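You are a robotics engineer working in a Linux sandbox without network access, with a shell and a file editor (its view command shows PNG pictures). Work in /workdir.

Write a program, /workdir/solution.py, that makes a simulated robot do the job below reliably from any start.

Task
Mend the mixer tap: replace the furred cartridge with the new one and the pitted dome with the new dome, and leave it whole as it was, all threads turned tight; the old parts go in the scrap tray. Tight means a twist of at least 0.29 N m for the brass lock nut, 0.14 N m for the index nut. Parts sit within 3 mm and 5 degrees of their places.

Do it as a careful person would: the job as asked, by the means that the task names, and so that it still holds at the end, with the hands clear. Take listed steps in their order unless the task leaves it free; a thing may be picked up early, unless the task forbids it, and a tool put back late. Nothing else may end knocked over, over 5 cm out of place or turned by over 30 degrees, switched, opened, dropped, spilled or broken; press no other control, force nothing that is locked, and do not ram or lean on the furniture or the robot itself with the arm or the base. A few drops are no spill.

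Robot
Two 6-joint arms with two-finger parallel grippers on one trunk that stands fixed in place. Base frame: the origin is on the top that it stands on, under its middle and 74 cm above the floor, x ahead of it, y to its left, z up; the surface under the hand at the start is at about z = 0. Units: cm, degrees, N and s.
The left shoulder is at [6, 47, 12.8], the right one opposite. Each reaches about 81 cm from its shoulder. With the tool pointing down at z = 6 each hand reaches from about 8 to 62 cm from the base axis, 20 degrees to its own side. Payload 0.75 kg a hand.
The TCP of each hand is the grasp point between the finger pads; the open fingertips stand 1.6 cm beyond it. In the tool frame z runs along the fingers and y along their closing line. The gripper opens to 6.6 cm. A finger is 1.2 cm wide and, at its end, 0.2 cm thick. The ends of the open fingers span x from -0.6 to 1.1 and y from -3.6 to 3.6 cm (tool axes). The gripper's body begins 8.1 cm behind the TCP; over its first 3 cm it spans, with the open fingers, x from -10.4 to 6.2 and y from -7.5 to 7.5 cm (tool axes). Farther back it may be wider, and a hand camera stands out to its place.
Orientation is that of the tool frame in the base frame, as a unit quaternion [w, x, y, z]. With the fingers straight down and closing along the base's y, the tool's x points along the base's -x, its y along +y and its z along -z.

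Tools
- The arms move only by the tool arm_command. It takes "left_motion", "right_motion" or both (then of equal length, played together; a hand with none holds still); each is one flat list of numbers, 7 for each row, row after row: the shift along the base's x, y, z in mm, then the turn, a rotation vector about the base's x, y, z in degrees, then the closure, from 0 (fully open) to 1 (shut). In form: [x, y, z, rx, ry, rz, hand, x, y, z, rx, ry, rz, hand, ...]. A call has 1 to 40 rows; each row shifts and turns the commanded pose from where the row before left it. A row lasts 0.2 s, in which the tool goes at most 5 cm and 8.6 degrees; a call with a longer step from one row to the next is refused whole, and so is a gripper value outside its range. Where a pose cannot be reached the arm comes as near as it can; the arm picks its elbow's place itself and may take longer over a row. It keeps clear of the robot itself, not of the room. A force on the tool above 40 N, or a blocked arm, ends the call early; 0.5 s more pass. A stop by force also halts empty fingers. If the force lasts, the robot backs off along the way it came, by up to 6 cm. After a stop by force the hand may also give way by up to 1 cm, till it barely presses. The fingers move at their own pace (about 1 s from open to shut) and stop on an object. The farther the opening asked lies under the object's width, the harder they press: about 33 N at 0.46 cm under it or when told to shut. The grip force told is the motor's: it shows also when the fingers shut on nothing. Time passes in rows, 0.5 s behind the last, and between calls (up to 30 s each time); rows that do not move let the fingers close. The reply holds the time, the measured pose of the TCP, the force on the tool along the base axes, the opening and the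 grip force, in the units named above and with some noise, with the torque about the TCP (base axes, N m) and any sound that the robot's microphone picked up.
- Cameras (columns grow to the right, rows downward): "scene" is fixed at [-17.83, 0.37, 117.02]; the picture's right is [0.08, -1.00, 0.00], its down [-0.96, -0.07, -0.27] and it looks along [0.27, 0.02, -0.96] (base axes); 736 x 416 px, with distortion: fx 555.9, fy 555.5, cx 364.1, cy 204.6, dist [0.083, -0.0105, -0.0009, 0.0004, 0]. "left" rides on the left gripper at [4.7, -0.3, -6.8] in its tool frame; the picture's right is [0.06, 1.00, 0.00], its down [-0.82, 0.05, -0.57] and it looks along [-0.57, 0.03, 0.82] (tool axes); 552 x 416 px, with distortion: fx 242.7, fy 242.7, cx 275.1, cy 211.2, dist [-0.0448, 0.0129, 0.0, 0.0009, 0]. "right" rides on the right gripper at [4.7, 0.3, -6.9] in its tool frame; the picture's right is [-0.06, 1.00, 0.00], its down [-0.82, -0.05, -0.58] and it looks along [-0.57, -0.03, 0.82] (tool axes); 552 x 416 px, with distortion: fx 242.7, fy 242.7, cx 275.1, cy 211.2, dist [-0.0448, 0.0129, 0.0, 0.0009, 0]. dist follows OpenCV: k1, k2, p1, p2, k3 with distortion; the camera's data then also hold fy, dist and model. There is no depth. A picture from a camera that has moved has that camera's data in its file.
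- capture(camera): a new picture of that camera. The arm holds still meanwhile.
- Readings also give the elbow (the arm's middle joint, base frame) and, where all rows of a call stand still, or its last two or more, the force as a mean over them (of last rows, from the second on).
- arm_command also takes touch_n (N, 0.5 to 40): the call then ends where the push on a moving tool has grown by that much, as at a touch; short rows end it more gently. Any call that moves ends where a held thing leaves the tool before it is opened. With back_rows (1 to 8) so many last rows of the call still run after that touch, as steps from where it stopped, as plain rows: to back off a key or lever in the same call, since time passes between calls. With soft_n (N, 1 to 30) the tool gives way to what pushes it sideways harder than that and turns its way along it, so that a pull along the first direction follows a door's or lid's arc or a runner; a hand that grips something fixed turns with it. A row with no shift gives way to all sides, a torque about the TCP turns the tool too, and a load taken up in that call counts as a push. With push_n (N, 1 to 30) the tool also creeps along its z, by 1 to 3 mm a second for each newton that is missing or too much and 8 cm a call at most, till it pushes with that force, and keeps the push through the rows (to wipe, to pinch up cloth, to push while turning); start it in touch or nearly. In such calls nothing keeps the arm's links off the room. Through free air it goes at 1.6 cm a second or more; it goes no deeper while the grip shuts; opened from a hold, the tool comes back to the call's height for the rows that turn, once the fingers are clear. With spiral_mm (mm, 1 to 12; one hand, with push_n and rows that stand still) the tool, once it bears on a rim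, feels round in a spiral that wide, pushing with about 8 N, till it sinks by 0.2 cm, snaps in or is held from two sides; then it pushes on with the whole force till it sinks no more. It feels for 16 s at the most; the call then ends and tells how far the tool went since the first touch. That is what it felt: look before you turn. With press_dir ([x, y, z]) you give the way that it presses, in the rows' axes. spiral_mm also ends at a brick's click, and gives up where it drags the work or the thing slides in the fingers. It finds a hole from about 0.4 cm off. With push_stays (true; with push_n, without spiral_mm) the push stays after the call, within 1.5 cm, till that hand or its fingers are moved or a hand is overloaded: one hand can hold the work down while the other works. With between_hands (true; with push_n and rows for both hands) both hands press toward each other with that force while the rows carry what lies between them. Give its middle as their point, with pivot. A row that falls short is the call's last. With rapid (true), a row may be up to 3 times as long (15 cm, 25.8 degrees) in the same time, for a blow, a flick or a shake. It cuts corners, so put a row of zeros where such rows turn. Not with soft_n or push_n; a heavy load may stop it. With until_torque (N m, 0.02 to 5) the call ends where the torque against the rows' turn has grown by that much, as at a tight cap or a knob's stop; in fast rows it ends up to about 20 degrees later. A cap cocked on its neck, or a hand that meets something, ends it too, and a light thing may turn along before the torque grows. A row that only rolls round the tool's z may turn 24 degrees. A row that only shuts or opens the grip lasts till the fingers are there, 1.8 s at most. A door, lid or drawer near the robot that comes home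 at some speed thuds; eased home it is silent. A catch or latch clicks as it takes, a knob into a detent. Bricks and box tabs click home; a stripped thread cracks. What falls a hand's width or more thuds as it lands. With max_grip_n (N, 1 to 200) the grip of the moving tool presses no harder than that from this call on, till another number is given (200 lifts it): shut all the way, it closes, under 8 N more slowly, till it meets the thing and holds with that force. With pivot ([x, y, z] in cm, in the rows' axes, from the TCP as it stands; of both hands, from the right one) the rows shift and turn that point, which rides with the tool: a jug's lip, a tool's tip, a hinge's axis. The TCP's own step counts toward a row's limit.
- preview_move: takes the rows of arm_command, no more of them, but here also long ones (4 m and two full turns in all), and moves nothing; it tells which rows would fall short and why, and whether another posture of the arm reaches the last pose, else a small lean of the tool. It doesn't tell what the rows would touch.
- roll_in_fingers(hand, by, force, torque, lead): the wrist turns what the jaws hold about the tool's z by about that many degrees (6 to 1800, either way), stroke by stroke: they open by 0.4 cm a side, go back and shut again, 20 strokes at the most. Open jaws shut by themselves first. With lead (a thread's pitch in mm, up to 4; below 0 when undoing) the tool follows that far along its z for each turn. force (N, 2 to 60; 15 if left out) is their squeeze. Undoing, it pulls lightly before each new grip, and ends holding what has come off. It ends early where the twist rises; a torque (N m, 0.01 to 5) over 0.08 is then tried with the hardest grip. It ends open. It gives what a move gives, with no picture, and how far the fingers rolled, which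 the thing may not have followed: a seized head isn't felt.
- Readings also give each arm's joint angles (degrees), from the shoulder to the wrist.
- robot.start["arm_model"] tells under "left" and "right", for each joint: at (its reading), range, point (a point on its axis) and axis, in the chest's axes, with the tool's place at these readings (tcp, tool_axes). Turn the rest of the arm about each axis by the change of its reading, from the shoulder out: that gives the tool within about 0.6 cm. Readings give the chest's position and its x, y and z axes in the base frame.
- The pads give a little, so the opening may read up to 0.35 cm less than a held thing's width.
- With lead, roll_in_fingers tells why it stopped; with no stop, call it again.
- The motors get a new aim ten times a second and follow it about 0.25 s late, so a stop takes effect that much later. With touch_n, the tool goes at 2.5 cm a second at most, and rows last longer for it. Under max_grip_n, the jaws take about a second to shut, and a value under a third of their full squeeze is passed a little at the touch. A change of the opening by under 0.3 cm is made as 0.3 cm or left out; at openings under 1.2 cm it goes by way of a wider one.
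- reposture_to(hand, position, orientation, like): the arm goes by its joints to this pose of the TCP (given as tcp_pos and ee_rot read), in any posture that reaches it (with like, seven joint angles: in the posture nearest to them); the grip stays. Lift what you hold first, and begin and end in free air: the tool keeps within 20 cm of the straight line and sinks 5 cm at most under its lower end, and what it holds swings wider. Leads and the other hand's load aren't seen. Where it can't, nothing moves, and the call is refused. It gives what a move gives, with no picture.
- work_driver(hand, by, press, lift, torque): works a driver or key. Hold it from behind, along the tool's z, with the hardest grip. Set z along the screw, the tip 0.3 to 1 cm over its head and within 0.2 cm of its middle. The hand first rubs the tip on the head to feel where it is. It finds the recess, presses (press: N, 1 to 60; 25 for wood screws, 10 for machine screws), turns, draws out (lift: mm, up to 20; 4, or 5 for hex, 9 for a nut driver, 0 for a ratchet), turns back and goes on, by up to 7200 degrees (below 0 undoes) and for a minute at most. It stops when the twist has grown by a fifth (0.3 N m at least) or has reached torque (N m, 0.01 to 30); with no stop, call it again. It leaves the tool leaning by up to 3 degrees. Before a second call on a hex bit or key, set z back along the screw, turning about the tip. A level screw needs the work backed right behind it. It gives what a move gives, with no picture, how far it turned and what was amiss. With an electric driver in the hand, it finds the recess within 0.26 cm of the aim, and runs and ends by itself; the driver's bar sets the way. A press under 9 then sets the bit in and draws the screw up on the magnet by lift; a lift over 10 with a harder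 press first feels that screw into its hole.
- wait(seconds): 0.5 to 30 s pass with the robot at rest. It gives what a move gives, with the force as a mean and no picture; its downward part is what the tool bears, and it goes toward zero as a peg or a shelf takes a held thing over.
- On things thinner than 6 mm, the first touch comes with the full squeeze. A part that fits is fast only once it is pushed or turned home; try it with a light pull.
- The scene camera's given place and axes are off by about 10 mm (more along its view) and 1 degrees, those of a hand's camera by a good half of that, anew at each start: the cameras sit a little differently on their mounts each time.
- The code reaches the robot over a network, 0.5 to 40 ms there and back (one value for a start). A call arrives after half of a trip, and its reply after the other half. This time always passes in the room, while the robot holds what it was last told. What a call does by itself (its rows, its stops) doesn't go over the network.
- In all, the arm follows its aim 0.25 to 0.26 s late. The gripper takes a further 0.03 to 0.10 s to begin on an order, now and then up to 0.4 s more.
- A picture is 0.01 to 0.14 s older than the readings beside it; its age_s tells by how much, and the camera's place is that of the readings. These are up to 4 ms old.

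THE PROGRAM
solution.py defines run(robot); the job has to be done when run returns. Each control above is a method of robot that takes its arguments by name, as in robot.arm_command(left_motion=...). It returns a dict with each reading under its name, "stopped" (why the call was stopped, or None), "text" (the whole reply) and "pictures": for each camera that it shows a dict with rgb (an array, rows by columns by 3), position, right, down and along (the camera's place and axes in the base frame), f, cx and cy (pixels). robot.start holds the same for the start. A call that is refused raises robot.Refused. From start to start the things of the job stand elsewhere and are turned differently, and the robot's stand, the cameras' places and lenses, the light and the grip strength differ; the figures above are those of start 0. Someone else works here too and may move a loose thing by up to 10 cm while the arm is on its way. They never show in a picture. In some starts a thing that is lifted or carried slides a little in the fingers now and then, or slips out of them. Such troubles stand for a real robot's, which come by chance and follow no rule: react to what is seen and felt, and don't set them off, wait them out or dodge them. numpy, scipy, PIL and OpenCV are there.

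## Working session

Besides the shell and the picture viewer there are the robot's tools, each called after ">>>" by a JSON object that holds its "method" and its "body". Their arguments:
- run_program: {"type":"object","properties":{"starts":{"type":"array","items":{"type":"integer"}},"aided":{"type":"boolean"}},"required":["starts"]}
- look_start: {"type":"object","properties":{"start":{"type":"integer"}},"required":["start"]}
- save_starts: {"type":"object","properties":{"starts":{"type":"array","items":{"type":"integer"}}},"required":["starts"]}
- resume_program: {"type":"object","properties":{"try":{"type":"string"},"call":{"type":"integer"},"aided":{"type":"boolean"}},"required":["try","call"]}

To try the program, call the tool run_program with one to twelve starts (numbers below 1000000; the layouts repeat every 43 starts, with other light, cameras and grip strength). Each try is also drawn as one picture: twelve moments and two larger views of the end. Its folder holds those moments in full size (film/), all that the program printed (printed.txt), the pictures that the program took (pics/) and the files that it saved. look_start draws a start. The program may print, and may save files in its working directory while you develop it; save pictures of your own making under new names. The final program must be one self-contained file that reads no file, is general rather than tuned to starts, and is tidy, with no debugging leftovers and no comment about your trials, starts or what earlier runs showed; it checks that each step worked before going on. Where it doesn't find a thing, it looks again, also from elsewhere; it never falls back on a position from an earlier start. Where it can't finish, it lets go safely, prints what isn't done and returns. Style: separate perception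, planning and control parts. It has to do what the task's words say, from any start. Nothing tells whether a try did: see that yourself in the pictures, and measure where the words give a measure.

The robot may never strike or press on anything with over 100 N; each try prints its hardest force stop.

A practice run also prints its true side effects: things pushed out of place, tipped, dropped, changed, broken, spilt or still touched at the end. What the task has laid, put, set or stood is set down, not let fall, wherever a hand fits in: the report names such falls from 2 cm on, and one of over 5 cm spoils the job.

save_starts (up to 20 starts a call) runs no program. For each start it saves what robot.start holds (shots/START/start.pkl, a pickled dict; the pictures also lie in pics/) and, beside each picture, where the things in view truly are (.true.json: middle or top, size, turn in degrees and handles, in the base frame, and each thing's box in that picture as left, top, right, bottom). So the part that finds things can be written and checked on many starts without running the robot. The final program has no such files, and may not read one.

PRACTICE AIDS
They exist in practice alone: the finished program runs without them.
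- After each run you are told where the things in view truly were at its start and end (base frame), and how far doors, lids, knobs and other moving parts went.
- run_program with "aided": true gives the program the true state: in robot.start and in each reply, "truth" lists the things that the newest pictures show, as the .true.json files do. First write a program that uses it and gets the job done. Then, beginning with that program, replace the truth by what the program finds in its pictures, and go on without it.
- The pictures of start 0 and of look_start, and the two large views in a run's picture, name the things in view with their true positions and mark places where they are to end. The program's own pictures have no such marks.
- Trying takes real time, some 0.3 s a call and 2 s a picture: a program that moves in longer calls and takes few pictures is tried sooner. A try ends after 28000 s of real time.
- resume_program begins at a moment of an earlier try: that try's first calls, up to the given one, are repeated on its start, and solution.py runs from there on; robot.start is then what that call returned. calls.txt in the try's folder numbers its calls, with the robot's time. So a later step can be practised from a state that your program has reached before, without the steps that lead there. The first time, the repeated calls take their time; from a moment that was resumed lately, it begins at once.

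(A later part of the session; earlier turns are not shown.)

```bash
cd /workdir/dev && sed -n 330,600p p1_see.py
```

```text
    places = level_grid(reach, 0.25 * shape.radius) + near.p
    shown = view.sees(places + near.R[:, 2] * shape.face) > 0
    turned = Pose(np.zeros(3), near.R)
    around = turned.to_world([level(a) * 1.6 * shape.radius + UP * shape.face for a in range(0, 360, 30)])
    contrast = np.zeros(places.shape[:2], np.float32)
    for paint, (points, _) in shape.patches.items():
        points = turned.to_world(points[::len(points) // 40 + 1])
        scores = [paint_share(view, paint, some + points) - 0.6 * paint_share(view, paint, some + around)
                  for some in np.array_split(places[shown][:, None], shown.sum() // 2000 + 1)]
        contrast[shown] += np.concatenate(scores) / len(shape.patches)
    peaks = np.argwhere((contrast >= cv2.dilate(contrast, np.ones((5, 5), np.uint8))) & (contrast > 0.15))
    peaks = sorted(map(tuple, peaks), key=lambda peak: -contrast[peak])[:count]
    return [Pose(places[peak], near.R) for peak in peaks]


def find(view, shape, near, reach, depth=0.3, count=6, guesses=()):
    """Sightings of a part within `reach` of the pose `near` and `depth` of its level, the best first."""
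    sightings = []
    for seed in [*guesses, *colour_seeds(view, shape, near, reach, count)]:
        pose = align(view, shape, seed, 0.3 * shape.radius, depth)
        if len(shape.bars):
            pose = spin([view], shape, pose)
        spread = [3, 3, depth / 2, 0, 0, 10 if len(shape.bars) else 0]
        pose = refine([view], shape, pose, Pose(seed.p, pose.R), spread)
        sightings.append(Sighting(pose, judge(view, shape, pose)))
    return sorted(sightings, key=lambda sighting: -sighting.score)


def most_seen(sightings):
    """The pose that the sightings agree on best, given a list of them for each view; or None."""
    def support(one):
        return one.score + sum(max((seen.score for seen in some if np.linalg.norm(seen.pose.p - one.pose.p) < 1.5), default=0)
                               for some in sightings)

    best = max(itertools.chain(*sightings), key=support, default=None)
    return best and best.pose


def find_held(view, shape, expected):
    """A sighting of the held part, in a frame at the fingers whose x is level and whose y is their closing line.

    The part may have slid across that line or tipped about it."""
    slides = np.array([(x, 0, z) for x in np.arange(-1.2, 1.21, 0.1) for z in np.arange(-1.8, 1.0, 0.14)])
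    swivel = 10 if len(shape.bars) else 0
    centred = Pose(expected.p * [1, 0, 1] - [0, expected.R[1, 2] * shape.height / 2 * by_ends(expected), 0], expected.R)
    options = []
    for tilt in (0, 4, -4, 9, -9, 15, -15):
        pose = Pose(np.zeros(3), turn([0, tilt, 0])) @ centred
        for _ in range(2 if swivel else 1):
            points, _, normals = drawn(view, shape, pose)
            matches = edge_match(view, view.pixels(pose.to_world(points) + slides[:, None]), normals)
            pose = pose.shifted(slides[matches.argmax()])
            if swivel:
                pose = spin([view], shape, pose, 15.0)
        pose = refine([view], shape, pose, pose, [1, 0.1, 1, 0.5, 1.5, swivel])
        options.append((Sighting(pose, judge(view, shape, pose)), abs(tilt)))
    return max(options, key=lambda option: option[0].score - 0.006 * option[1])[0]


def find_on_tap(view, shape, seat, rise):
    """The best sighting of a part on the tap's axis, at most `rise` above its seat."""
    poses = [seat.shifted(UP * z) for z in np.arange(0.0, rise + 0.01, 0.3)]
    if len(shape.bars):
        poses = [spin([view], shape, pose, 9.0) for pose in poses]
    poses = sorted(poses, key=lambda pose: -judge(view, shape, pose))[:4]
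    fits = [refine([view], shape, pose, pose, [0.08, 0.08, 0.3, 0, 0, 5 if len(shape.bars) else 0]) for pose in poses]
    return max((Sighting(pose, judge(view, shape, pose)) for pose in fits), key=lambda sighting: sighting.score)


def best_fit(views, shape, poses, shifts, spread):
    """The best sighting in all views together, from trying each of these poses with each of these shifts."""
    options = []
    for pose in poses:
        matches = 0.0
        for view in views:
            points, _, normals = (some[::3] for some in drawn(view, shape, pose))
            matches += edge_match(view, view.pixels(pose.to_world(points) + shifts[:, None]), normals)
        options.append((matches.max(), pose.shifted(shifts[matches.argmax()])))
    sightings = []
    for _, pose in sorted(options, key=lambda option: -option[0])[:6]:
        if len(shape.bars) and not on_side(pose):
            pose = spin(views, shape, pose)
        for _ in range(2):
            pose = refine(views, shape, pose, pose, spread)
        sightings.append(Sighting(pose, np.mean([judge(view, shape, pose) for view in views])))
    return max(sightings, key=lambda sighting: sighting.score)


def find_leaning(views, shape, seat, rise):
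    """The best sighting of a part that may lean on the tap, at most `rise` above its seat."""
    step = shape.angle_step
    tilts = [(x, y, 0) for x, y in square_grid(5 * step, step).reshape(-1, 2) if np.hypot(x, y) < 5.1 * step]
    shifts = np.vstack([level_grid(1.0, 0.2).reshape(-1, 3) + UP * z for z in np.arange(0, rise, 0.2)])
    return best_fit(views, shape, [Pose(seat.p, turn(tilt) @ seat.R) for tilt in tilts], shifts,
                    [0.5, 0.5, 0.5, step, step, 5 if len(shape.bars) else 0])


def find_fallen(views, shape, spot):
    """The pose of a part that covers `spot`, upright, on its side or upside down; or None."""
    if len(shape.bars):
        reach, tips = 2.6, [np.eye(3), turn([0, -175, 0])] + [turn([0, 7, 0]) @ turn([side, 0, 0]) for side in (90, -90)]
    else:
        reach, tips = 0.6, [turn([tip, 0, 0]) for tip in (0, 90, 180)]
    shifts = level_grid(shape.size / 2 + reach, 0.2).reshape(-1, 3)
    sightings = []
    for tip in tips:
        pointed = len(shape.bars) or abs(tip[2, 2]) < 0.5
        poses = [resting(shape, spot, turn(UP * yaw) @ tip) for yaw in np.arange(0, 360 if pointed else 1, shape.angle_step)]
        sightings.append(best_fit(views, shape, poses, shifts, [0.5, 0.5, 0.2, 0, 0, 5 if pointed else 0]))
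    best = max(sightings, key=lambda sighting: sighting.score + (0.0 if leans(sighting.pose) else 0.1))
    return best.pose if best.score > min(0.28, 0.52 / np.sqrt(shape.size)) else None  # short outlines match by chance


def find_covered(views, vacant, height):
    """The middles of the patches among the `vacant` places where all views show something at this height."""
    step = 0.3
    low, high = vacant.min(0), vacant.max(0)
    places = level_grid((high - low).max() / 2, step) + at_height((low + high) / 2, height)
    seen = np.sum([view.sees(places) > 0.9 for view in views], 0) >= 2
    free = np.max([view.shows(paint, places) for view in views for paint in ("wood", "red")], 0) > 0.5
    covered = seen & ~free & (cKDTree(vacant[:, :2]).query(places[..., :2])[0] < 0.75)
    count, labels = cv2.connectedComponents(covered.astype(np.uint8))
    patches = [places[labels == label] for label in range(1, count)]
    return [patch.mean(0) for patch in patches if len(patch) * step ** 2 > 0.5]


def spot_is_bare(view, shape, pose):
    grid = level_grid(shape.radius + 1.5, 0.4)
    disc = grid[np.linalg.norm(grid, axis=2) < shape.radius + 1.5]
    under_bars = [np.linspace(first, last, 12) * [1, 1, 0] for first, last in shape.bars]
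    return paint_share(view, "wood", pose.to_world(np.vstack([disc, *under_bars]))) > 0.93


def find_tray(views, near, reach):
    """The red tray's pose, or None unless the pictures show all of its rim."""
    step = 0.25
    places = level_grid(reach, step) + at_height(near, TRAY_RIM)
    red, wood = (np.max([view.shows(paint, places) for view in views], 0) > 0.5 for paint in ("red", "wood"))
    unseen = np.max([view.sees(places) for view in views], 0) < 0.5
    count, labels, stats, _ = cv2.connectedComponentsWithStats(cv2.dilate((red & ~wood).astype(np.uint8), None))
    if count < 2:
        return None
    tray = (labels == 1 + stats[1:, cv2.CC_STAT_AREA].argmax()) & red & ~wood
    centre, sides, angle = cv2.minAreaRect(places[tray][:, :2].astype(np.float32))
    cut_off = cv2.dilate(tray.astype(np.uint8), None)[unseen].sum() * step > 12
    if cut_off or min(sides) < 2 * TRAY_HALF - 0.5 or max(sides) > 2 * TRAY_HALF + 4:
        return None
    return standing((*centre, 0), angle + (90 if sides[1] > sides[0] else 0))


def finger_shadows(lens, mount, opening):
    """The two parts of a hand camera's picture that the fingers cover."""
    shadows = []
    for side in (1, -1):
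        corners = np.array([[-2.7, 0.6, -5.4], [-0.1, 0, 1.6], [0.9, 0, 1.6], [0.9, 0.2, 1.55], [1.85, 2.3, -3.2]])
        pixels = lens.project(mount.to_local((corners + [0, opening / 2, 0]) * [1, side, 1]))
        heel = pixels[1] + unit(pixels[0] - pixels[1]) * 900
        shadows.append(np.vstack([heel, pixels[1:], pixels[-1] + [[side * 25, -22], [side * 900, -60], [side * 900, 900]]]))
    return shadows


class Calibration:
    """Finds an arm's errors, and the tap's place, from pictures of the fingers and of the tap."""

    FINGER_EDGES = [([0.886, 0.198, 1.54], [1.83, 2.285, -3.2], np.linspace(0.03, 0.7, 14), 1),
                    ([0.856, 0.007, 1.596], [-0.074, -0.007, 1.565], np.linspace(0.25, 0.75, 5), -1),
                    ([-0.097, -0.006, 1.608], [-2.647, 0.709, -5.373], np.linspace(0.02, 0.9, 16), -1)]
    SCREWS = np.array([[x, y, BOARD_HEIGHT] for x in (3.4, -3.4) for y in (6.6, -6.6)])
    SPREAD = np.array([1.5, 1, 1, 3, 2, 3, 0.6, 0.5, 0.6, 0.4, 0.4, 0.4])

    def __init__(self, model):
        self.model = model
        self.finger_marks, self.marks = None, []
        self.tap, self.tap_guess, self.tap_spread = np.zeros(3), np.zeros(3), np.ones(3)

    def expect_tap(self, pose, spread, yaw_spread):
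        self.tap = np.r_[pose.p[:2], heading(pose.R[:, 0])]
        self.tap_guess, self.tap_spread = self.tap.copy(), np.array([spread, spread, yaw_spread])

    def tap_pose(self, tap=None):
        x, y, yaw = self.tap if tap is None else tap
        return standing((x, y, 0), yaw)

    def _finger_outline(self, mount, opening):
        """Pixels along the fingers' edges, and the outward normals there."""
        points, runs = [], []
        for side, (first, last, shares, outward) in itertools.product((1, -1), self.FINGER_EDGES):
            run = np.subtract(last, first)
            points.append((first + run * shares[:, None] + [0, opening / 2, 0]) * [1, side, 1])
            runs.append(np.tile(run * [1, side, 1] * side * outward * 1e-3, (len(shares), 1)))
        points, runs = np.vstack(points), np.vstack(runs)
        pixels = self.model.lens.project(mount.to_local(points))
        along = unit(self.model.lens.project(mount.to_local(points + runs)) - pixels)
        return pixels, along[:, ::-1] * [1, -1]

    def fit_fingers(self, rgb, opening):
        """Place the camera on the hand by the fingers' edges; returns the share of them that fits."""
        grey = cv2.GaussianBlur(rgb.astype(np.float32).mean(2), (0, 0), 0.7)
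        tone, mount = np.log(grey + 15), self.model.given_mount

        def contrast(shift):
            pixels, normals = self._finger_outline(mount.shifted(shift), opening)
            return np.clip(sample(tone, pixels + 4 * normals) - sample(tone, pixels - 4 * normals), -0.2, 0.7).mean()

        shifts = itertools.product(np.linspace(-1.8, 1.8, 19), np.linspace(-1.4, 1.4, 15), np.linspace(-2, 2, 11))
        self.model.errors[6:] = np.r_[max(shifts, key=contrast), 0, 0, 0]
        for reach in (9, 4, 2):
            pixels, normals = self._finger_outline(self.model.mount(), opening)
            across = pixels[:, None] + normals[:, None] * np.arange(-reach, reach + 0.01, 0.1)[:, None]
            rise = sample(grey, across + normals[:, None]) - sample(grey, across - normals[:, None])
            best = rise.argmax(1)
            inside = np.all((pixels > 12) & (pixels < np.array(grey.shape[::-1]) - 12), axis=1)
            found = (best > 0) & (best < rise.shape[1] - 1) & (rise.max(1) > 15) & inside
            self.finger_marks = (opening, across[np.arange(len(best)), best], normals, found)
            self.solve()
        return float(np.sum(np.abs(self._finger_misfit(self.model.errors)) < 1.0) / inside.sum())

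    def _finger_misfit(self, errors):
        opening, edges, normals, found = self.finger_marks
        return ((self._finger_outline(self.model.mount(errors), opening)[0] - edges) * normals).sum(1)[found]

    def _mark_misfit(self, errors, tap):
        gaps = [self.model.lens.project(self.model.camera(joints, errors).to_local(self.tap_pose(tap).to_world(points))) - pixels
                for joints, points, pixels in self.marks]
        return np.vstack([np.zeros((0, 2)), *gaps])

    def solve(self):
        def misfit(x):
            return np.r_[x[:12] / self.SPREAD, (x[12:] - self.tap_guess) / self.tap_spread,
                         self._finger_misfit(x[:12]), 2 * self._mark_misfit(x[:12], x[12:]).ravel()]

        x = least_squares(misfit, np.r_[self.model.errors, self.tap], loss="soft_l1", f_scale=1.5, max_nfev=25).x
        self.model.errors, self.tap = x[:12], x[12:]

    def _screws_in(self, view, reach):
        """The board's screws that show near their expected places: points of the tap, and pixels."""
        blobs = cv2.GaussianBlur(view.blueness, (0, 0), 1.4) - cv2.GaussianBlur(view.blueness, (0, 0), 4)
        around = 8 * np.array([level(a)[:2] for a in range(0, 360, 30)])
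        marks = []
        for point, pixel in zip(self.SCREWS, view.pixels(self.tap_pose().to_world(self.SCREWS))):
            window = np.round(pixel) + square_grid(reach, 1.0).reshape(-1, 2)
            peak = window[sample(blobs, window).argmax()]
            top, sides = sample(blobs, peak[None])[0], sample(blobs, peak + np.array([[[-1, 0], [1, 0]], [[0, -1], [0, 1]]]))
            if top > max(0.08, sides.max()) and sample(view.paints["wood"], peak + around).min() > 0.4:
                marks.append((point, peak + (sides[:, 0] - sides[:, 1]) / (2 * (sides.sum(1) - 2 * top))))
        return marks

    def fit_tap(self, views, shape, height, reach, screws):
        """Fit to the tap's topmost part, whose foot is at `height`, and to the screws within so many pixels."""
        self.marks = []
        for view in views:
            view.camera = self.model.camera(view.joints)
            marks = self._screws_in(view, screws) if screws else []
            for seen in find(view, shape, self.tap_pose().shifted(UP * height), reach, depth=0.6 * reach, count=2)[:1]:
                if seen.score > 0.25:
                    marks.append((UP * (height + shape.face), view.pixels(seen.pose.to_world(UP * shape.face))))
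            if marks:
                self.marks.append((view.joints, *map(np.array, zip(*marks))))
        self.solve()
        for view in views:
            view.camera = self.model.camera(view.joints)

    def quality(self):
        """How many marks fit to within a pixel."""
        return int(np.sum(np.linalg.norm(self._mark_misfit(self.model.errors, self.tap), axis=1) < 1.0))

    def swing(self, angle):
        """Turn the whole calibrated frame about the shoulder, which pictures of the tap leave open."""
        pivot = at_height(self.model.chain.shoulder, 0)
        self.model.errors[0] += angle
        self.tap = np.r_[(turn(UP * angle) @ (self.tap_pose().p - pivot) + pivot)[:2], self.tap[2] + angle]
```

```bash
cd /workdir/dev && cat p2_plan.py; cat x_dev.py; cat dev.sh mk.sh
```

```text
# ======================================================================================
# Planning
# ======================================================================================

Grasp = namedtuple("Grasp", "pose room cost")

Thread = namedtuple("Thread", "pitch turns tight")
THREADS = {LOCK_NUT: Thread(0.15, 3.0, 0.29), INDEX_NUT: Thread(0.08, 4.5, 0.14)}

# How a part goes onto the tap: the height at which its foot would catch if it were off centre,
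# the height below which it may be let go, and the push that it may take to get there.
Fitting = namedtuple("Fitting", "entry deep force")
FITTINGS = {NEW_CARTRIDGE: Fitting(13.9, 13.65, 22.0), LOCK_NUT: Fitting(15.9, 13.85, 4.0),
            NEW_DOME: Fitting(16.3, 13.3, 5.0), LEVER: Fitting(20.6, 17.7, 10.0), INDEX_NUT: Fitting(20.6, 20.4, 2.0)}

# Turns and pitches of the hand at a fallen part: those from which it can tip the part up, and those that only move it.
TIPPING, MOVING = [(0, 50), (180, -40)], list(itertools.product((0, 180), (0, 20, -20, 35, -35)))
LEVER_LENGTH, ROCKING = 9.4, 42.0

# Where the fingertips press on a push fit: the height of a face above its foot, and their opening.
Push = namedtuple("Push", "face opening")
PUSHES = {NEW_CARTRIDGE: Push(5.2, 2.75), LEVER: Push(2.4, 1.8)}


def column(centre, radius, top, bottom=0.0):
    """Points on the wall of an upright cylinder."""
    ring = np.array([level(a) for a in np.arange(0, 360, min(60.0, 40.0 / radius))]) * radius
    return np.vstack([ring + at_height(centre, z) for z in np.arange(top, bottom, -1.0)])


def slab(pose, xs, ys, top):
    """Points that fill the upper part of a block."""
    sides = [np.linspace(low, high, int(high - low) + 2) for low, high in (xs, ys)]
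    return pose.to_world(list(itertools.product(*sides, np.arange(top, max(0, top - 4), -1.5))))


def middle_of(part, pose):
    return pose.to_world(UP * part.shape.height / 2)


def surface(shape, pose):
    bars = [np.linspace(first, last, 10) for first, last in shape.bars]
    walls = [column((0, 0), r, z, z - 0.1) for r, z, _ in shape.walls[::3]]
    return pose.to_world(np.vstack([ring[::3] for ring, _, _ in shape.rings] + walls + bars + [UP * shape.face]))


MAST = np.vstack([column(MAST_PLACE, 5.1, 4.2), column(MAST_PLACE, 4.4, 6.5, 4), column(MAST_PLACE, 3.3, 10.5, 6),
                  *[column(MAST_PLACE - [0.36 * (z - 8), 0, 0], 2.3, z, z - 1) for z in range(11, 50)]])


class Bench:
    """What is known of the work place: the tap, the parts, and where the top is bare."""

    TALL, LOW = 29.0, 3.0
    MOST_PROUD = 3.5

    def __init__(self):
        self.tap, self.tray, self.lever_heading = None, None, None
        self.mounted = [OLD_CARTRIDGE, LOCK_NUT, OLD_DOME, LEVER, INDEX_NUT]
        self.proud = 0.0  # how far the topmost part stands above its seat
        self.loose, self.fallen = {}, set()  # a fallen part may lie any way up
        self.cells = np.stack(np.meshgrid(np.arange(-14.0, 80), np.arange(-72.0, 48), [0.0], indexing="ij"), -1)[:, :, 0]
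        self.seen, self.bare, self.white = (np.zeros(self.cells.shape[:2], bool) for _ in range(3))

    def note(self, view):
        near = np.linalg.norm(self.cells - view.camera.p, axis=2) < 3.2 * view.camera.p[2]
        self.seen |= near & (view.sees(self.cells) > 0.9)
        self.bare |= near & (view.shows("wood", self.cells) > 0.6)
        self.white |= near & (view.shows("white", self.cells) > 0.5)

    def seat(self, part, axis=None):
        return standing(at_height(self.tap.p if axis is None else axis, part.seat), self.lever_heading)

    def put_on(self, part, foot):
        self.mounted.append(part)
        self.proud = float(np.clip(foot - part.seat, 0.0, self.MOST_PROUD))

    def take_off(self, part):
        self.mounted.remove(part)
        self.proud = 0.0

    def lose(self, part, point):
        self.loose[part] = standing(self.ground(point))
        self.fallen.add(part)

    @property
    def top(self):
        tops = [part.seat + part.shape.height + (1.0 if part is LEVER else 0.0) for part in self.mounted]
        return max([TAP_BODY.height] + tops) + self.proud

    def fixtures(self):
        spout = self.tap @ standing((0, 0, 0), SPOUT_HEADING)
        board = slab(self.tap, *np.outer(BOARD_HALF, [-1, 1]), BOARD_HEIGHT)
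        hoses = slab(self.tap, (4.5, 12), (-4.5, 4.5), 1.5)
        return np.vstack([board, hoses, slab(spout, (0, 12.3), (-1.7, 1.7), 11.0), surface(TAP_BODY, self.tap), MAST])

    def things(self, without=None):
        points = [self.fixtures()]
        points += [surface(part.shape, self.seat(part)) for part in self.mounted if part is not without]
        points += [surface(part.shape, pose) for part, pose in self.loose.items() if part is not without]
        if LEVER in self.mounted:  # the hand rises straight up, so it must not get under the bar
            points += [surface(LEVER.shape, self.seat(LEVER).shifted(-UP * z)) for z in (3, 6, 9)]
        if self.tray is not None:
            side = np.linspace(-TRAY_HALF, TRAY_HALF, 18)
            points += [(self.tray @ standing((0, 0, 0), yaw)).to_world([(TRAY_HALF, y, TRAY_RIM) for y in side])
                       for yaw in (0, 90, 180, 270)]
        return np.vstack(points)

    def clutter(self):
        """Points on whatever else covers the top: large white things count as tall, the rest as low."""
        known = cKDTree(self.things()[:, :2]).query(self.cells[..., :2])[0] < 2.2
        covered = (self.seen & ~self.bare & ~known & ~self.in_tray(self.cells)).astype(np.uint8)
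        white = cv2.morphologyEx(covered * self.white, cv2.MORPH_CLOSE, np.ones((5, 5), np.uint8))
        tall = cv2.morphologyEx(white, cv2.MORPH_OPEN, np.ones((7, 7), np.uint8))
        rim = (tall > 0) & (cv2.erode(tall, None, borderValue=1) == 0)
        low = cv2.morphologyEx(covered, cv2.MORPH_OPEN, np.ones((2, 2), np.uint8))
        return np.vstack([self.cells[low > 0] + UP * self.LOW,
                          *[self.cells[rim] + UP * z for z in np.arange(self.TALL, 2, -2.0)],
                          self.cells[::2, ::2][tall[::2, ::2] > 0] + UP * self.TALL])

    def obstacles(self, without=None):
        return np.vstack([self.things(without), self.clutter()]) if self.tap else np.zeros((0, 3))

    def hazards(self, spot):
        """The obstacles for a hand that comes low over an unknown thing: any clutter near it may be tall."""
        clutter = self.clutter()
        near = clutter[np.linalg.norm((clutter - spot)[:, :2], axis=1) < 15]
        return np.vstack([self.obstacles(), *[near + UP * z for z in range(3, 16, 3)]])

    def in_tray(self, points, margin=0.0):
        if self.tray is None:
            return np.zeros(np.shape(points)[:-1], bool)
        return np.abs(self.tray.to_local(points)[..., :2]).max(-1) < TRAY_HALF - margin

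    def ground(self, point):
        """The point of the top, or of the tray's floor, below this one."""
        return at_height(point, TRAY_FLOOR if self.in_tray(point) else 0.0)

    def room_for(self, part, points):
        """How far these points lie, seen from above, from anything but this part."""
        return cKDTree(self.obstacles(part)[:, :2]).query(points[..., :2])[0]

    def vacant(self, part, middle):
        """The cells of the top and of the tray around `middle` on which nothing but this part is known to be."""
        cells = self.cells[self.bare | self.in_tray(self.cells)]
        return cells[(self.room_for(part, cells) > 1.2) & (np.linalg.norm(cells - middle, axis=1) < 20)]

    def parking_spots(self, part, shoulder, avoid):
        """Roomy bare spots within easy reach, as the poses that the part is to have there; the best first."""
        points = np.vstack([self.obstacles(part), self.cells[~self.bare], *avoid])
        heights = np.minimum(points[:, 2], 12.0)
        trees = [(cKDTree(points[heights >= z][:, :2]), 0.3 * z) for z in (0, 4, 10)]
        spots = self.cells[self.bare]
        reach = np.linalg.norm((spots - shoulder)[:, :2], axis=1)
        inboard = (spots[:, 0] > shoulder[0]) & (np.abs(spots[:, 1]) < abs(shoulder[1]) + 10)
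        spots = spots[(reach > 25) & (reach < 45) & inboard & ~self.in_tray(spots)]
        options = []
        for turned in (40, -40, 80, -80) if len(part.shape.bars) else (0,):
            yaws = np.arctan2(*(spots - shoulder).T[1::-1]) + np.radians(turned)
            ends = spots + np.c_[np.cos(yaws), np.sin(yaws), 0 * yaws] * (6.0 if len(part.shape.bars) else 0.0)
            room = np.min([tree.query(places[:, :2])[0] - extra for tree, extra in trees for places in (spots, ends)], 0)
            merit = np.minimum(room, 9.0) - 0.06 * np.linalg.norm(spots - self.tap.p, axis=1) - 0.005 * abs(turned)
            options += [(merit[k], room[k], spots[k], np.degrees(yaws[k])) for k in np.argsort(merit)[-1:]]
        options.sort(key=lambda option: -option[0])
        return [standing(spot, yaw) for _, room, spot, yaw in options if room > part.shape.radius + 1.5]

    def tray_spot(self, part):
        """The corner of the tray that is farthest from what lies in it."""
        inset = TRAY_HALF - part.shape.radius - 1.3
        corners = self.tray.to_world([(x, y, TRAY_FLOOR) for x in (inset, -inset) for y in (inset, -inset)])
        others = [pose.p for other, pose in self.loose.items() if other is not part and self.in_tray(pose.p)]
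        return max(corners, key=lambda corner: np.linalg.norm(corner - (others or [self.tap.p]), axis=1).min())


def clearance(model, q, opening, obstacles):
    """The least distance from the hand and the arm at these joint readings to the obstacles and the top."""
    tool, joints, _ = model.chain.links(q + model.offsets)
    half = opening / 2
    boxes = np.array([[-0.6, 1.1, half, half + 0.6, 0.6, 1.6], [-1.1, 1.4, half, half + 1.3, -1.0, 0.6],
                      [-1.9, 2.0, half, half + 2.3, -3.2, -1.0], [-2.9, 2.9, half, half + 2.7, -7.8, -3.2],
                      [-2.5, 2.5, 0, 7.6, -11.0, -7.7], [3.0, 6.3, 0, 1.4, -10.5, -7.0],
                      [-11.5, -3.0, 0, 2.7, -14.5, -9.3], [-3.6, 3.6, 0, 3.6, -24.0, -8.5]])
    local = tool.to_local(obstacles)
    local = local[np.abs(local + [0, 0, 10]).max(1) < 18]
    local[:, 1] = np.abs(local[:, 1])
    outside = np.maximum(boxes[:, None, 0::2] - local, local - boxes[:, None, 1::2])
    room = (np.linalg.norm(np.maximum(outside, 0), axis=2) + np.minimum(outside.max(2), 0)).min(initial=10.0)
    body = [corner for x0, x1, _, y, z0, z1 in boxes[4:] for corner in itertools.product((x0, x1), (-y, y), (z0, z1))]
    room = min(room, tool.to_world(body)[:, 2].min())
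    high = obstacles[obstacles[:, 2] > 8]
    for first, last in ((joints[1], joints[2]), (joints[2], joints[4])):
        share = np.clip((high - first) @ (last - first) / np.sum((last - first) ** 2), 0, 1)
        room = min(room, np.linalg.norm(high - first - share[:, None] * (last - first), axis=1).min(initial=14.0) - 4.0)
    return room


def room_on_way_up(model, pose, opening, obstacles):
    """The least clearance at this pose and on the way from it up to the height of crossings."""
    q, above = model.joints_for(pose), model.reaching(Pose(at_height(pose.p, max(pose.p[2], 24.0)), pose.R))
    path = above and model.line(q, above, 2.5)
    return min(clearance(model, joints, opening, obstacles) for joints in [q, *path]) if path else -np.inf


def choose_grasp(model, obstacles, poses, opening, rise):
    """The roomiest, plainest of these poses of the hand from which it can rise by so much; or None."""
    def fuss(pose):
        slant = np.degrees(np.arccos(min(-pose.R[2, 2], 1.0)))
        return 0.025 * slant + 0.002 * abs(wrap(yaw_of(pose) - heading(pose.p - model.chain.shoulder)))

    best = None
    for pose in sorted(poses, key=fuss):
        if best and best.cost < fuss(pose) - 2.5:
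            break
        q = model.joints_for(pose)
        if q is None or abs(q[5]) > 165 or model.joints_for(pose.shifted(UP * rise)) is None:
            continue
        room = clearance(model, q, opening, obstacles)
        cost = fuss(pose) - min(room, 2.5) + 2 * max(0.0, 1.2 - room)
        if best is None or cost < best.cost:
            best = Grasp(pose, room, cost)
    return best


def low_grasp(model, obstacles, part, contact, attitudes):
    """A free pose of the hand, with one of these yaws and pitches, whose fingertips close on `contact`; or None."""
    tips = Pose(np.array([-0.25, 0, -1]), np.eye(3))
    poses = [hand_pose(at_height(contact, max(contact[2], 1.25)), yaw, pitch) @ tips for yaw, pitch in attitudes]
    grasp = choose_grasp(model, obstacles, poses, part.opening, 5.0)
    return grasp.pose if grasp and room_on_way_up(model, grasp.pose, part.opening, obstacles) > 0.2 else None


def fallen_grasp(model, obstacles, part, place, attitudes):
    """A grasp on the wall of a part that lies on its side or upside down, in one of these attitudes; or None.

    Fingers that slant toward the part's foot can tip it up by a quarter turn."""
    if part is LEVER:
        askew = () if on_side(place) else (0, 35, -35) if attitudes is MOVING else (0,)
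        yaws = [heading(place.R[:, 0]) + angle for angle in askew]
    else:
        yaws = [heading(-place.R[:, 2])] if on_side(place) else range(0, 360, 15)
    return low_grasp(model, obstacles, part, place.to_world(UP * (part.grip - 1.0)),
                     [(yaw + turned, pitch) for yaw in yaws for turned, pitch in attitudes])


def end_grasp(model, obstacles, part, place):
    """A grasp on the two ends of a short part that lies on its side, above its middle; or None."""
    if not on_side(place) or part.shape.height > part.width:
        return None
    return low_grasp(model, obstacles, part, middle_of(part, place) + UP * 0.7,
                     [(heading(place.R[:, 2]) + 90 + turned, pitch) for turned, pitch in MOVING if abs(pitch) < 30])


def tipping_grasps(model, obstacles, part, place):
    """The poses of the hand that it takes to tip the part up where it lies: for the lever two, else one; or None."""
    if part is not LEVER:
        grasps = [fallen_grasp(model, obstacles, part, place, TIPPING)]
    elif cKDTree(obstacles[obstacles[:, 2] > 4, :2]).query(surface(part.shape, place)[:, :2])[0].min() > 5:
        grasps = [fallen_grasp(model, obstacles, part, place, [attitude]) for attitude in TIPPING]
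    else:
        return None
    return grasps if all(grasps) else None


def lever_swing(place, last):
    """Poses of the hand, ending near `last`, that swing the lever's hub down to `place` about the tip of its bar."""
    along = level(heading(place.R[:, 0]))
    hub = at_height(place.to_world(UP * (LEVER.grip - 1.0)), 1.4)
    poses = []
    for slope in np.arange(66.0, 10.0, -2.5):
        flatter = turn(np.cross(along, UP) * max(slope - 30.0, 0.0) * 0.45)
        moved = at_height(hub, 0) + LEVER_LENGTH * (along * (1 - np.cos(np.radians(slope))) + UP * np.sin(np.radians(slope)))
        poses.append(Pose(moved + flatter @ (last.p - hub), flatter @ last.R))
< truncated lines 275-343 >
...art.p[2], 36.0), goal.p[2])
        vias = [model.reaching(Pose(at_height(pose.p, z), pose.R)) for pose in (start, goal)]
        path = model.line(model.joints_for(vias[0]), vias[1], 2.5) if all(vias) else None
        to_mast = [clearance(model, joints, opening, MAST) for joints in path or ()]
        if path and min(to_mast) >= min(to_mast[0], 1.5):
            room = min(clearance(model, joints, opening, obstacles) for joints in path) if len(obstacles) else 10.0
            if room > best[0] + 0.3:
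                best = (room, vias)
            if room > 1.2:
                break
    return best[1]


def route(model, q, goal, *conditions):
    """The poses to pass on the way to `goal`: straight across, or else by way of the rest pose; or None."""
    vias = crossing(model, q, goal, *conditions)
    if vias:
        return vias
    first = crossing(model, q, rest_pose(model), *conditions)
    second = first and crossing(model, model.joints_for(first[1]), goal, *conditions)
    return second and first + second


# ---- development harness: logging only ----
import pickle,time,traceback,os,resource
np.set_printoptions(precision=2, suppress=True, linewidth=220)
LOGF=None; META=[]; DEV=dict(n=0,truth=None,job=None,depth=0,pic=0,t=0)
def log(*a):
    global LOGF
    if LOGF is None: LOGF=open('log.txt','w')
    print('%4d'%DEV['n']+' '*DEV['depth'],*a,file=LOGF); LOGF.flush()
class Spy:
    def __init__(s,robot): s.robot=robot; s.start=robot.start; s.Refused=robot.Refused
    def __getattr__(s,name):
        def f(**kw):
            DEV['n']+=1; r=getattr(s.robot,name)(**kw)
            if name=='capture': DEV['truth']=r.get('truth'); DEV['pic']+=1; return r
            extra=[l for l in r['text'].split('\n') if l and not l.startswith(('t:','left_','right_','chest','right joints allow','left joints allow','stops so far','taken'))]
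            if extra: log('TEXT',name,extra)
            DEV['t']=r['t']
            return r
        return f
def fmt(x):
    if isinstance(x,Part): return x.name
    if isinstance(x,Shape): return next((p.name for p in ALLP if p.shape is x),'shape')
    if isinstance(x,Pose): return '%s/%.0f'%(x.p,heading(x.R[:,0])) if x.R[2,2]>0.5 else '%s/side%.0f'%(x.p,heading(x.R[:,2])) if x.R[2,2]>-0.3 else '%s/y%.0f/t%.0f'%(x.p,yaw_of(x),np.degrees(np.arccos(min(1,-x.R[2,2]))))
    if isinstance(x,Sighting): return '%s s%.2f'%(fmt(x.pose),x.score)
    if isinstance(x,Grasp): return '%s room %.1f'%(fmt(x.pose),x.room)
    if isinstance(x,float): return '%.2f'%x
    if isinstance(x,np.ndarray): return str(x) if x.size<=6 and x.ndim==1 else '.'
    if isinstance(x,(list,tuple)): return '['+', '.join(fmt(v) for v in x[:3])+']'
    if isinstance(x,(View,Hand,Job,ArmModel)) or callable(x): return getattr(x,'side','') or '.'
    return str(x)
ALLP=[INDEX_NUT,LEVER,LOCK_NUT,OLD_DOME,NEW_DOME,OLD_CARTRIDGE,NEW_CARTRIDGE]
def truth_of(part):
    for t in DEV['truth'] or []:
        if part.name in t['name'] and 'centre' in t:
            c=np.array([*t['centre'][:2],t['foot_top_z'][0]],float)
            if part is LEVER: c-=level(t['yaw']+270)*3.45
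            return c,t['yaw']+270,t['tilt']
def traced(cls,name,enter=False,after=None):
    f=getattr(cls,name)
    def g(*a,**k):
        if enter: log('>',name,*map(fmt,a[1:])); DEV['depth']+=1
        try: r=f(*a,**k)
        except Trouble as e:
            if not getattr(e,'told',0): e.told=1; log('!! TROUBLE in',name,e,'p',DEV['job'].hand.pose.p,'w',DEV['job'].hand.width)
            raise
        finally: DEV['depth']-=enter
        if not enter: log(name,*map(fmt,a[1:]),'->',fmt(r),*(after(a,r) if after else ()))
        return r
    setattr(cls,name,g)
for n in('tip_up','survey','remove','discard','stand_up','seek_fallen','seek_standing','install','pick','detach','park','scrap','mount','locate','locate_tray','free_hand','sits','check_scrap'): traced(Job,n,True)
for n in('plan_pick','plan_put'): traced(Job,n)
for n in('grip','grip_on_tap','set_down','unscrew','screw_on','lower_onto_tap','push_home','calibrate','turn_over'): traced(Hand,n,True)
def vs(h,part,pose):
    t=truth_of(part)
    if not t or pose is None: return ()
    T=DEV.get('tap'); return ('TRUE',t[0],'tilt',t[2],'err',pose.p-t[0]-(h.tap-T if T is not None else 0))
traced(Hand,'measure',after=lambda a,r:vs(a[0],a[1],r))
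traced(Hand,'inspect',after=lambda a,r:(a[0].part.name,'hold',a[0].hold.p,'pitch %.1f'%upright_pitch(a[0].hold),'s%.2f'%DEV['held'].score,*vs(a[0],a[0].part,a[0].pose@a[0].hold)))
traced(Hand,'slide',after=lambda a,r:('p',a[0].pose.p,'F',a[0].force))
traced(Hand,'close'); traced(Hand,'see_on_tap',after=lambda a,r:('s%.2f'%DEV['ontap'].score,*vs(a[0],a[1],r))); traced(Hand,'_tighten',after=lambda a,r:('z %.2f'%a[0].pose.p[2],np.array(DEV.pop('tw',[])[-22:])))
traced(Calibration,'fit_fingers'); traced(Calibration,'swing')
traced(Calibration,'fit_tap',after=lambda a,r:([len(m[1]) for m in a[0].marks],'q',a[0].quality(),a[0].model.errors,a[0].tap))
_roll=Hand.roll
def roll(s,a,**k):
    r=_roll(s,a,**k)
    if 0<a<50: DEV.setdefault('tw',[]).append(s.twist)
    return r
Hand.roll=roll
_settle=Hand.settle
def settle(s,g,point=(0,0,0),**k):
    r=_settle(s,g,point,**k)
    if not r: log('settle failed',s.error(g,point))
    return r
Hand.settle=settle
_find,_held,_ontap=find,find_held,find_on_tap
def find_on_tap(view,shape,seat,rise):
    r=DEV['ontap']=_ontap(view,shape,seat,rise); META.append(dict(kind='ontap',pic=view.pic,shape=fmt(shape),near=tuple(seat),reach=rise,cam=tuple(view.camera),res=[(tuple(r.pose),r.score)])); return r
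_read=Arm._read
def read(s,r):
    _read(s,r)
    if hasattr(s,'aim'):
        st=[f.name for f in traceback.extract_stack() if f.name not in('g','read','_call','_send','_follow','f','<lambda>')][-4:]
        DEV.setdefault('cf',open('steps.txt','w')) if 'cf' not in DEV else 0
        print(DEV['n'],s.side[0],'/'.join(st),s.pose.p,'j6 %.0f'%s.q[5],'F',s.force,'tw %.2f w %.2f'%(s.twist,s.width),'lag',s.aim-s.q,file=DEV['cf'],flush=True)
Arm._read=read
def find(view,shape,near,reach,*a,**k):
    r=_find(view,shape,near,reach,*a,**k); META.append(dict(kind='find',pic=view.pic,shape=fmt(shape),near=tuple(near),reach=reach,cam=tuple(view.camera),res=[(tuple(x.pose),x.score) for x in r]))
    if DEV['job'].bench.tap and 'locate' in ''.join(x.name for x in traceback.extract_stack()) or reach in(3.,2.): log('   find',view.pic,fmt(shape),fmt(r))
    return r
def find_held(view,shape,exp):
    r=DEV['held']=_held(view,shape,exp); META.append(dict(kind='held',pic=view.pic,shape=fmt(shape),near=tuple(exp),cam=tuple(view.camera),res=[(tuple(r.pose),r.score)])); return r
_vinit=View.__init__
def vinit(s,rgb,lens,camera,covered=(),joints=None):
    _vinit(s,rgb,lens,camera,covered,joints); s.pic=DEV['pic']; h=DEV['job'].hand
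    META.append(dict(kind='view',pic=s.pic,lens=lens.__dict__,cam=tuple(camera),covered=covered,q=joints,side=h.side,w=h.width,tool=tuple(h.pose),errors=h.model.errors.copy(),truth=DEV['truth'],tap=h.tap))
View.__init__=vinit
_survey=Job.survey
def survey(s):
    T={t['name']:t for t in s.robot.start.get('truth',[])}
    _survey(s); b=s.bench
    if 'index nut' in T: DEV['tap']=at_height(T['index nut']['centre'],0)
    log('TAP',fmt(b.tap),'true',DEV.get('tap'),'lever %.1f'%b.lever_heading,'tray',fmt(b.tray),T.get('scrap tray',{}).get('centre'),[(p.name,v.p,T.get(p.name,{}).get('centre')) for p,v in b.loose.items()])
    im=np.zeros((*b.bare.shape,3),np.uint8); im[b.seen]=90; im[b.bare]=(90,160,210); im[b.white&~b.bare]=255; im=cv2.resize(im,None,fx=5,fy=5,interpolation=0)
    for P,col in((b.clutter(),None),(b.things(),(0,160,0))):
        for x,y,z in P[np.argsort(P[:,2])]: cv2.circle(im,(int((y+72.5)*5),int((x+14.5)*5)),1,col or ((0,0,255) if z>5 else (255,0,0)),-1)
    cv2.imwrite('map.png',im[::-1,::-1])
Job.survey=survey
_jinit=Job.__init__
def jinit(s,robot): _jinit(s,robot); DEV['job']=s
Job.__init__=jinit
_steps=Job.steps
Job.steps=lambda s:_steps(s)[:globals().get('NSTEPS',99)]
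_run=run
def run(robot):
    t0=time.time(); c0=time.process_time()
    try: _run(Spy(robot))
    except Exception: log(traceback.format_exc()); raise
    finally:
        log('END t',DEV['t'],'real %.0f cpu %.0f mem %.0f'%(time.time()-t0,time.process_time()-c0,resource.getrusage(resource.RUSAGE_SELF).ru_maxrss/1024))
        h=DEV['job'].right; pickle.dump(dict(meta=META,errors=h.model.errors,tap=h.tap,start={k:v for k,v in robot.start.items()}),open('meta.pkl','wb'))
_lean=find_leaning
def find_leaning(views,shape,seat,rise):
    r=_lean(views,shape,seat,rise); a=r.pose.R[:,2]; part=next(p for p in ALLP if p.shape is shape)
    log('find_leaning',[v.pic for v in views],fmt(r),'tilt %.0f dir %.0f'%(np.degrees(np.arccos(a[2])),heading(a)),'mid',r.pose.to_world(UP*shape.height/2),[(t['centre'],t['tilt']) for t in DEV['truth'] or [] if part.name in t['name']]); return r
_carry=Hand.carry
def carry(s,part):
    done=DEV.setdefault('dropped',set())
    if part.name in globals().get('DROP',()) and part not in done and part in s.bench.mounted:
        done.add(part); rng=np.random.default_rng(int(os.getcwd().split('start')[-1])*100+ALLP.index(part))
        lo,hi={INDEX_NUT:(1.2,3.2),LEVER:(2,4),OLD_DOME:(3,4.8),LOCK_NUT:(3,4.8),OLD_CARTRIDGE:(3.6,5.2)}[part]
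        z=part.seat+rng.uniform(lo,hi); off=level(rng.uniform(0,360))*rng.uniform(0.05,0.15 if part is INDEX_NUT else 0.25)
        s.part=part; s.bench.take_off(part)
        goal=s.pose.shifted(at_height(s.tap+off,z)-s.foot); goal=s.model.reaching(goal)
        s.glide(goal,0.6); s.settle(goal); log('DROP',part.name,'foot',s.foot-s.tap)
        s.open(min(6.6,part.width+1.0)); s.rest(4); raise Trouble('test drop')
    return _carry(s,part)
Hand.carry=carry
_lower=Hand.lower_onto_tap
def lower(s,turned):
    part=s.part; done=DEV.setdefault('dropped2',set())
    if part.name in globals().get('DROP2',()) and part not in done:
        done.add(part); rng=np.random.default_rng(int(os.getcwd().split('start')[-1])*100+50+ALLP.index(part))
        z=FITTINGS[part].entry+rng.uniform(0.2,1.3); off=level(rng.uniform(0,360))*rng.uniform(0.05,0.15 if part is INDEX_NUT else 0.25)
        above=s.placing(Pose(at_height(s.tap,max(FITTINGS[part].entry,s.bench.top)+1.3),turned)); s.go(s.model.reaching(above) or above); s.inspect()
        goal=s.placing(Pose(at_height(s.tap+off,z),turned)); goal=s.model.reaching(goal)
        s.settle(goal,s.hold.p); log('DROP',part.name,'foot',s.foot-s.tap)
        s.open(min(6.6,part.width+1.0)); s.rest(4); raise Trouble('test drop')
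    return _lower(s,turned)
Hand.lower_onto_tap=lower

def tmid(part): return [(t['centre'],t['tilt']) for t in DEV['truth'] or [] if part.name in t['name']]
_bf=best_fit
def best_fit(views,shape,poses,shifts,spread):
    r=_bf(views,shape,poses,shifts,spread); DEV.setdefault('bf',[]).append(r)
    for v in views: META.append(dict(kind='fit',pic=v.pic,shape=fmt(shape),cam=tuple(v.camera),res=[(tuple(r.pose),r.score)]))
    return r
_ff=find_fallen
def find_fallen(views,shape,spot):
    DEV['bf']=[]; t=time.process_time(); out=_ff(views,shape,spot); r=next((s for s in DEV['bf'] if s.pose is out),max(DEV['bf'],key=lambda s:s.score)); part=next(p for p in ALLP if p.shape is shape)
    del META[-len(DEV['bf'])*len(views):]
    for v in views: META.append(dict(kind='fallen',pic=v.pic,shape=fmt(shape),cam=tuple(v.camera),spot=spot,pics=[w.pic for w in views],res=[(tuple(r.pose),r.score)]))
    log('find_fallen',[v.pic for v in views],spot,fmt(r),'all',['%.2f'%s.score for s in DEV['bf']],'mid',r.pose.to_world(UP*shape.height/2),tmid(part),'%.0fs'%(time.process_time()-t),'OK' if out else 'NO'); return out
_fc=find_covered
def find_covered(views,vacant,height):
    r=_fc(views,vacant,height); META.append(dict(kind='covered',pic=-1,pics=[v.pic for v in views],vacant=vacant,height=height,res=[])); log('find_covered',[v.pic for v in views],[tuple(np.round(p[:2],1).tolist()) for p in r]); return r
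_fg=fallen_grasp
def fallen_grasp(model,obstacles,part,place,pitches):
    r=_fg(model,obstacles,part,place,pitches)
    if 'plan_put' not in ''.join(x.name for x in traceback.extract_stack()) and part.name in globals().get('ENDS',()) and on_side(place) and _eg(model,obstacles,part,place) and part not in DEV.get('ends',()): r=None
    if 'plan_put' not in ''.join(x.name for x in traceback.extract_stack()): log('fallen_grasp',len(pitches),fmt(r))
    return r
_eg=end_grasp
def end_grasp(*a):
    r=_eg(*a); log('end_grasp',fmt(r)); DEV.setdefault('ends',[]).append(a[2]); return r
_sib=spot_is_bare
def spot_is_bare(v,sh,p):
    r=_sib(v,sh,p); log('spot_is_bare',v.pic,r); return r
def knock(job):
    h=job.hand; part=h.part; done=DEV.setdefault('knocked',set())
    names=globals().get('KNOCK',()); start=int(os.getcwd().split('start')[-1])
    if not names or part.name!=names[start%len(names)] or part in done: return
    done.add(part); rng=np.random.default_rng(start*100+80+ALLP.index(part))
    off=level(rng.uniform(*globals().get('KDIR',(20,110))))*rng.uniform(2.0,5.0)
    goal=h.model.reaching(h.pose.shifted(at_height(h.tap+off,h.foot[2]+0.5)-h.foot))
    h.glide(goal,1.0); log('KNOCK',part.name,h.foot-h.tap); h.open(min(6.6,part.width+1.4)); h.rest(8); raise Trouble('test drop')
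def spill(job):
    knock(job)
    """FALL={name:(tilt,height)}: let the part topple onto a bare spot, once."""
    h=job.hand; part=h.part; done=DEV.setdefault('fell',set())
    if part.name not in globals().get('FALL',{}) or part in done: return
    done.add(part); tilt,z=FALL[part.name]; rng=np.random.default_rng(int(os.getcwd().split('start')[-1])*100+70+ALLP.index(part))
    spot=job.bench.parking_spots(part,h.chain.shoulder,[])[0].p
    for k in range(400):
        goal=hand_pose(spot+UP*(z+part.grip+k//100),rng.uniform(0,360),upright_pitch(h.hold)+(tilt-k//100*6 if tilt>0 else 0))
        if tilt<0 and k==0: z+=0
        if tilt<0: goal=Pose(goal.p,turn((goal@h.hold).R[:,0]*tilt*rng.choice([-1,1]))@goal.R)
        q=h.model.joints_for(goal)
        if q is not None and abs(q[5])<160 and clearance(h.model,q,6.6,job.bench.obstacles())>1.5 and route(h.model,h.q,goal,h.carry_height,h.width,job.bench.obstacles()): break
    else: log('no spill pose'); return
    h.go(goal); log('SPILL',part.name,h.foot); h.open(min(6.6,part.width+1.4)); h.rest(8); raise Trouble('test drop')
for n in('park','scrap','mount'):
    def wrapn(f):
        def g(s,*a): spill(s); return f(s,*a)
        return g
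    setattr(Job,n,wrapn(getattr(Job,n)))
_use=Job.use
def use(s,h):
    if h is not s.hand: log('USE',h.side)
    _use(s,h)
Job.use=use
#!/bin/bash
cd /workdir/dev; cat p0_geometry.py p1_see.py p2_plan.py p3_arm.py p4_hand.py p5_job.py x_dev.py > ../solution.py; [ -n "$1" ] && echo "$1" >> ../solution.py; python3 -m py_compile ../solution.py; python3 -m pyflakes ../solution.py 2>/dev/null | head
#!/bin/bash
cd /workdir/dev; cat "$@" > ../solution.py; python3 -m py_compile ../solution.py
```

```bash
cd /workdir/runs && ls | tail -30; grep -h TEXT 03[3-6]_*/log.txt 046_*/log.txt | sed 's/^ *[0-9]* *//' | cut -c1-150 | sed 's/[0-9.-]\+/#/g' | sort | uniq -c | sort -rn | head -20; grep -c "settle failed" 03[3-6]_*/log.txt 046_*/log.txt | grep -v ":0"
```

```text
044_start2
044_start21
044_start25
044_start3
044_start9
045_start0
045_start10
045_start14
045_start2
045_start21
045_start25
045_start3
045_start9
046_start100
046_start101
046_start102
046_start103
046_start104
046_start105
046_start106
046_start107
046_start108
046_start109
046_start110
046_start111
047_start108
048_start100
048_start103
048_start105
048_start108
     51 TEXT arm_command ['heard: pop']
     49 TEXT arm_command ['heard: snap']
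     12 TEXT arm_command ['stopped in row # (right hand): the held thing left the tool; the commanded pose is now the measured one']
      7 TEXT arm_command ['stopped in row # (right hand): the force on the tool passed its limit at # N (the readings are from after the stop); the commanded
      3 TEXT arm_command ['stopped in row # (left hand): the force on the tool passed its limit at # N (the readings are from after the stop); the commanded 
      1 TEXT reposture_to ['stopped (right hand): the held thing left the tool; the commanded pose is now the measured one']
      1 TEXT arm_command ['heard: thud']
      1 TEXT arm_command ['heard: thud', 'stopped in row # (right hand): the held thing left the tool; the commanded pose is now the measured one']
033_start1/log.txt:5
033_start13/log.txt:6
033_start19/log.txt:2
033_start23/log.txt:2
033_start27/log.txt:2
033_start30/log.txt:5
033_start4/log.txt:3
033_start42/log.txt:2
033_start8/log.txt:1
034_start10/log.txt:3
034_start11/log.txt:5
034_start13/log.txt:3
034_start14/log.txt:5
034_start2/log.txt:3
034_start5/log.txt:3
034_start6/log.txt:1
034_start7/log.txt:4
034_start9/log.txt:1
035_start15/log.txt:4
035_start16/log.txt:2
035_start17/log.txt:4
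035_start21/log.txt:3
035_start22/log.txt:3
035_start24/log.txt:3
035_start25/log.txt:1
035_start26/log.txt:1
036_start24/log.txt:1
036_start28/log.txt:3
036_start29/log.txt:2
036_start32/log.txt:3
036_start33/log.txt:2
036_start34/log.txt:2
036_start35/log.txt:5
036_start37/log.txt:1
036_start38/log.txt:2
046_start100/log.txt:3
046_start101/log.txt:3
046_start102/log.txt:2
046_start103/log.txt:4
046_start104/log.txt:1
046_start105/log.txt:3
046_start106/log.txt:3
046_start107/log.txt:2
046_start108/log.txt:6
046_start109/log.txt:9
046_start110/log.txt:3
046_start111/log.txt:2
```

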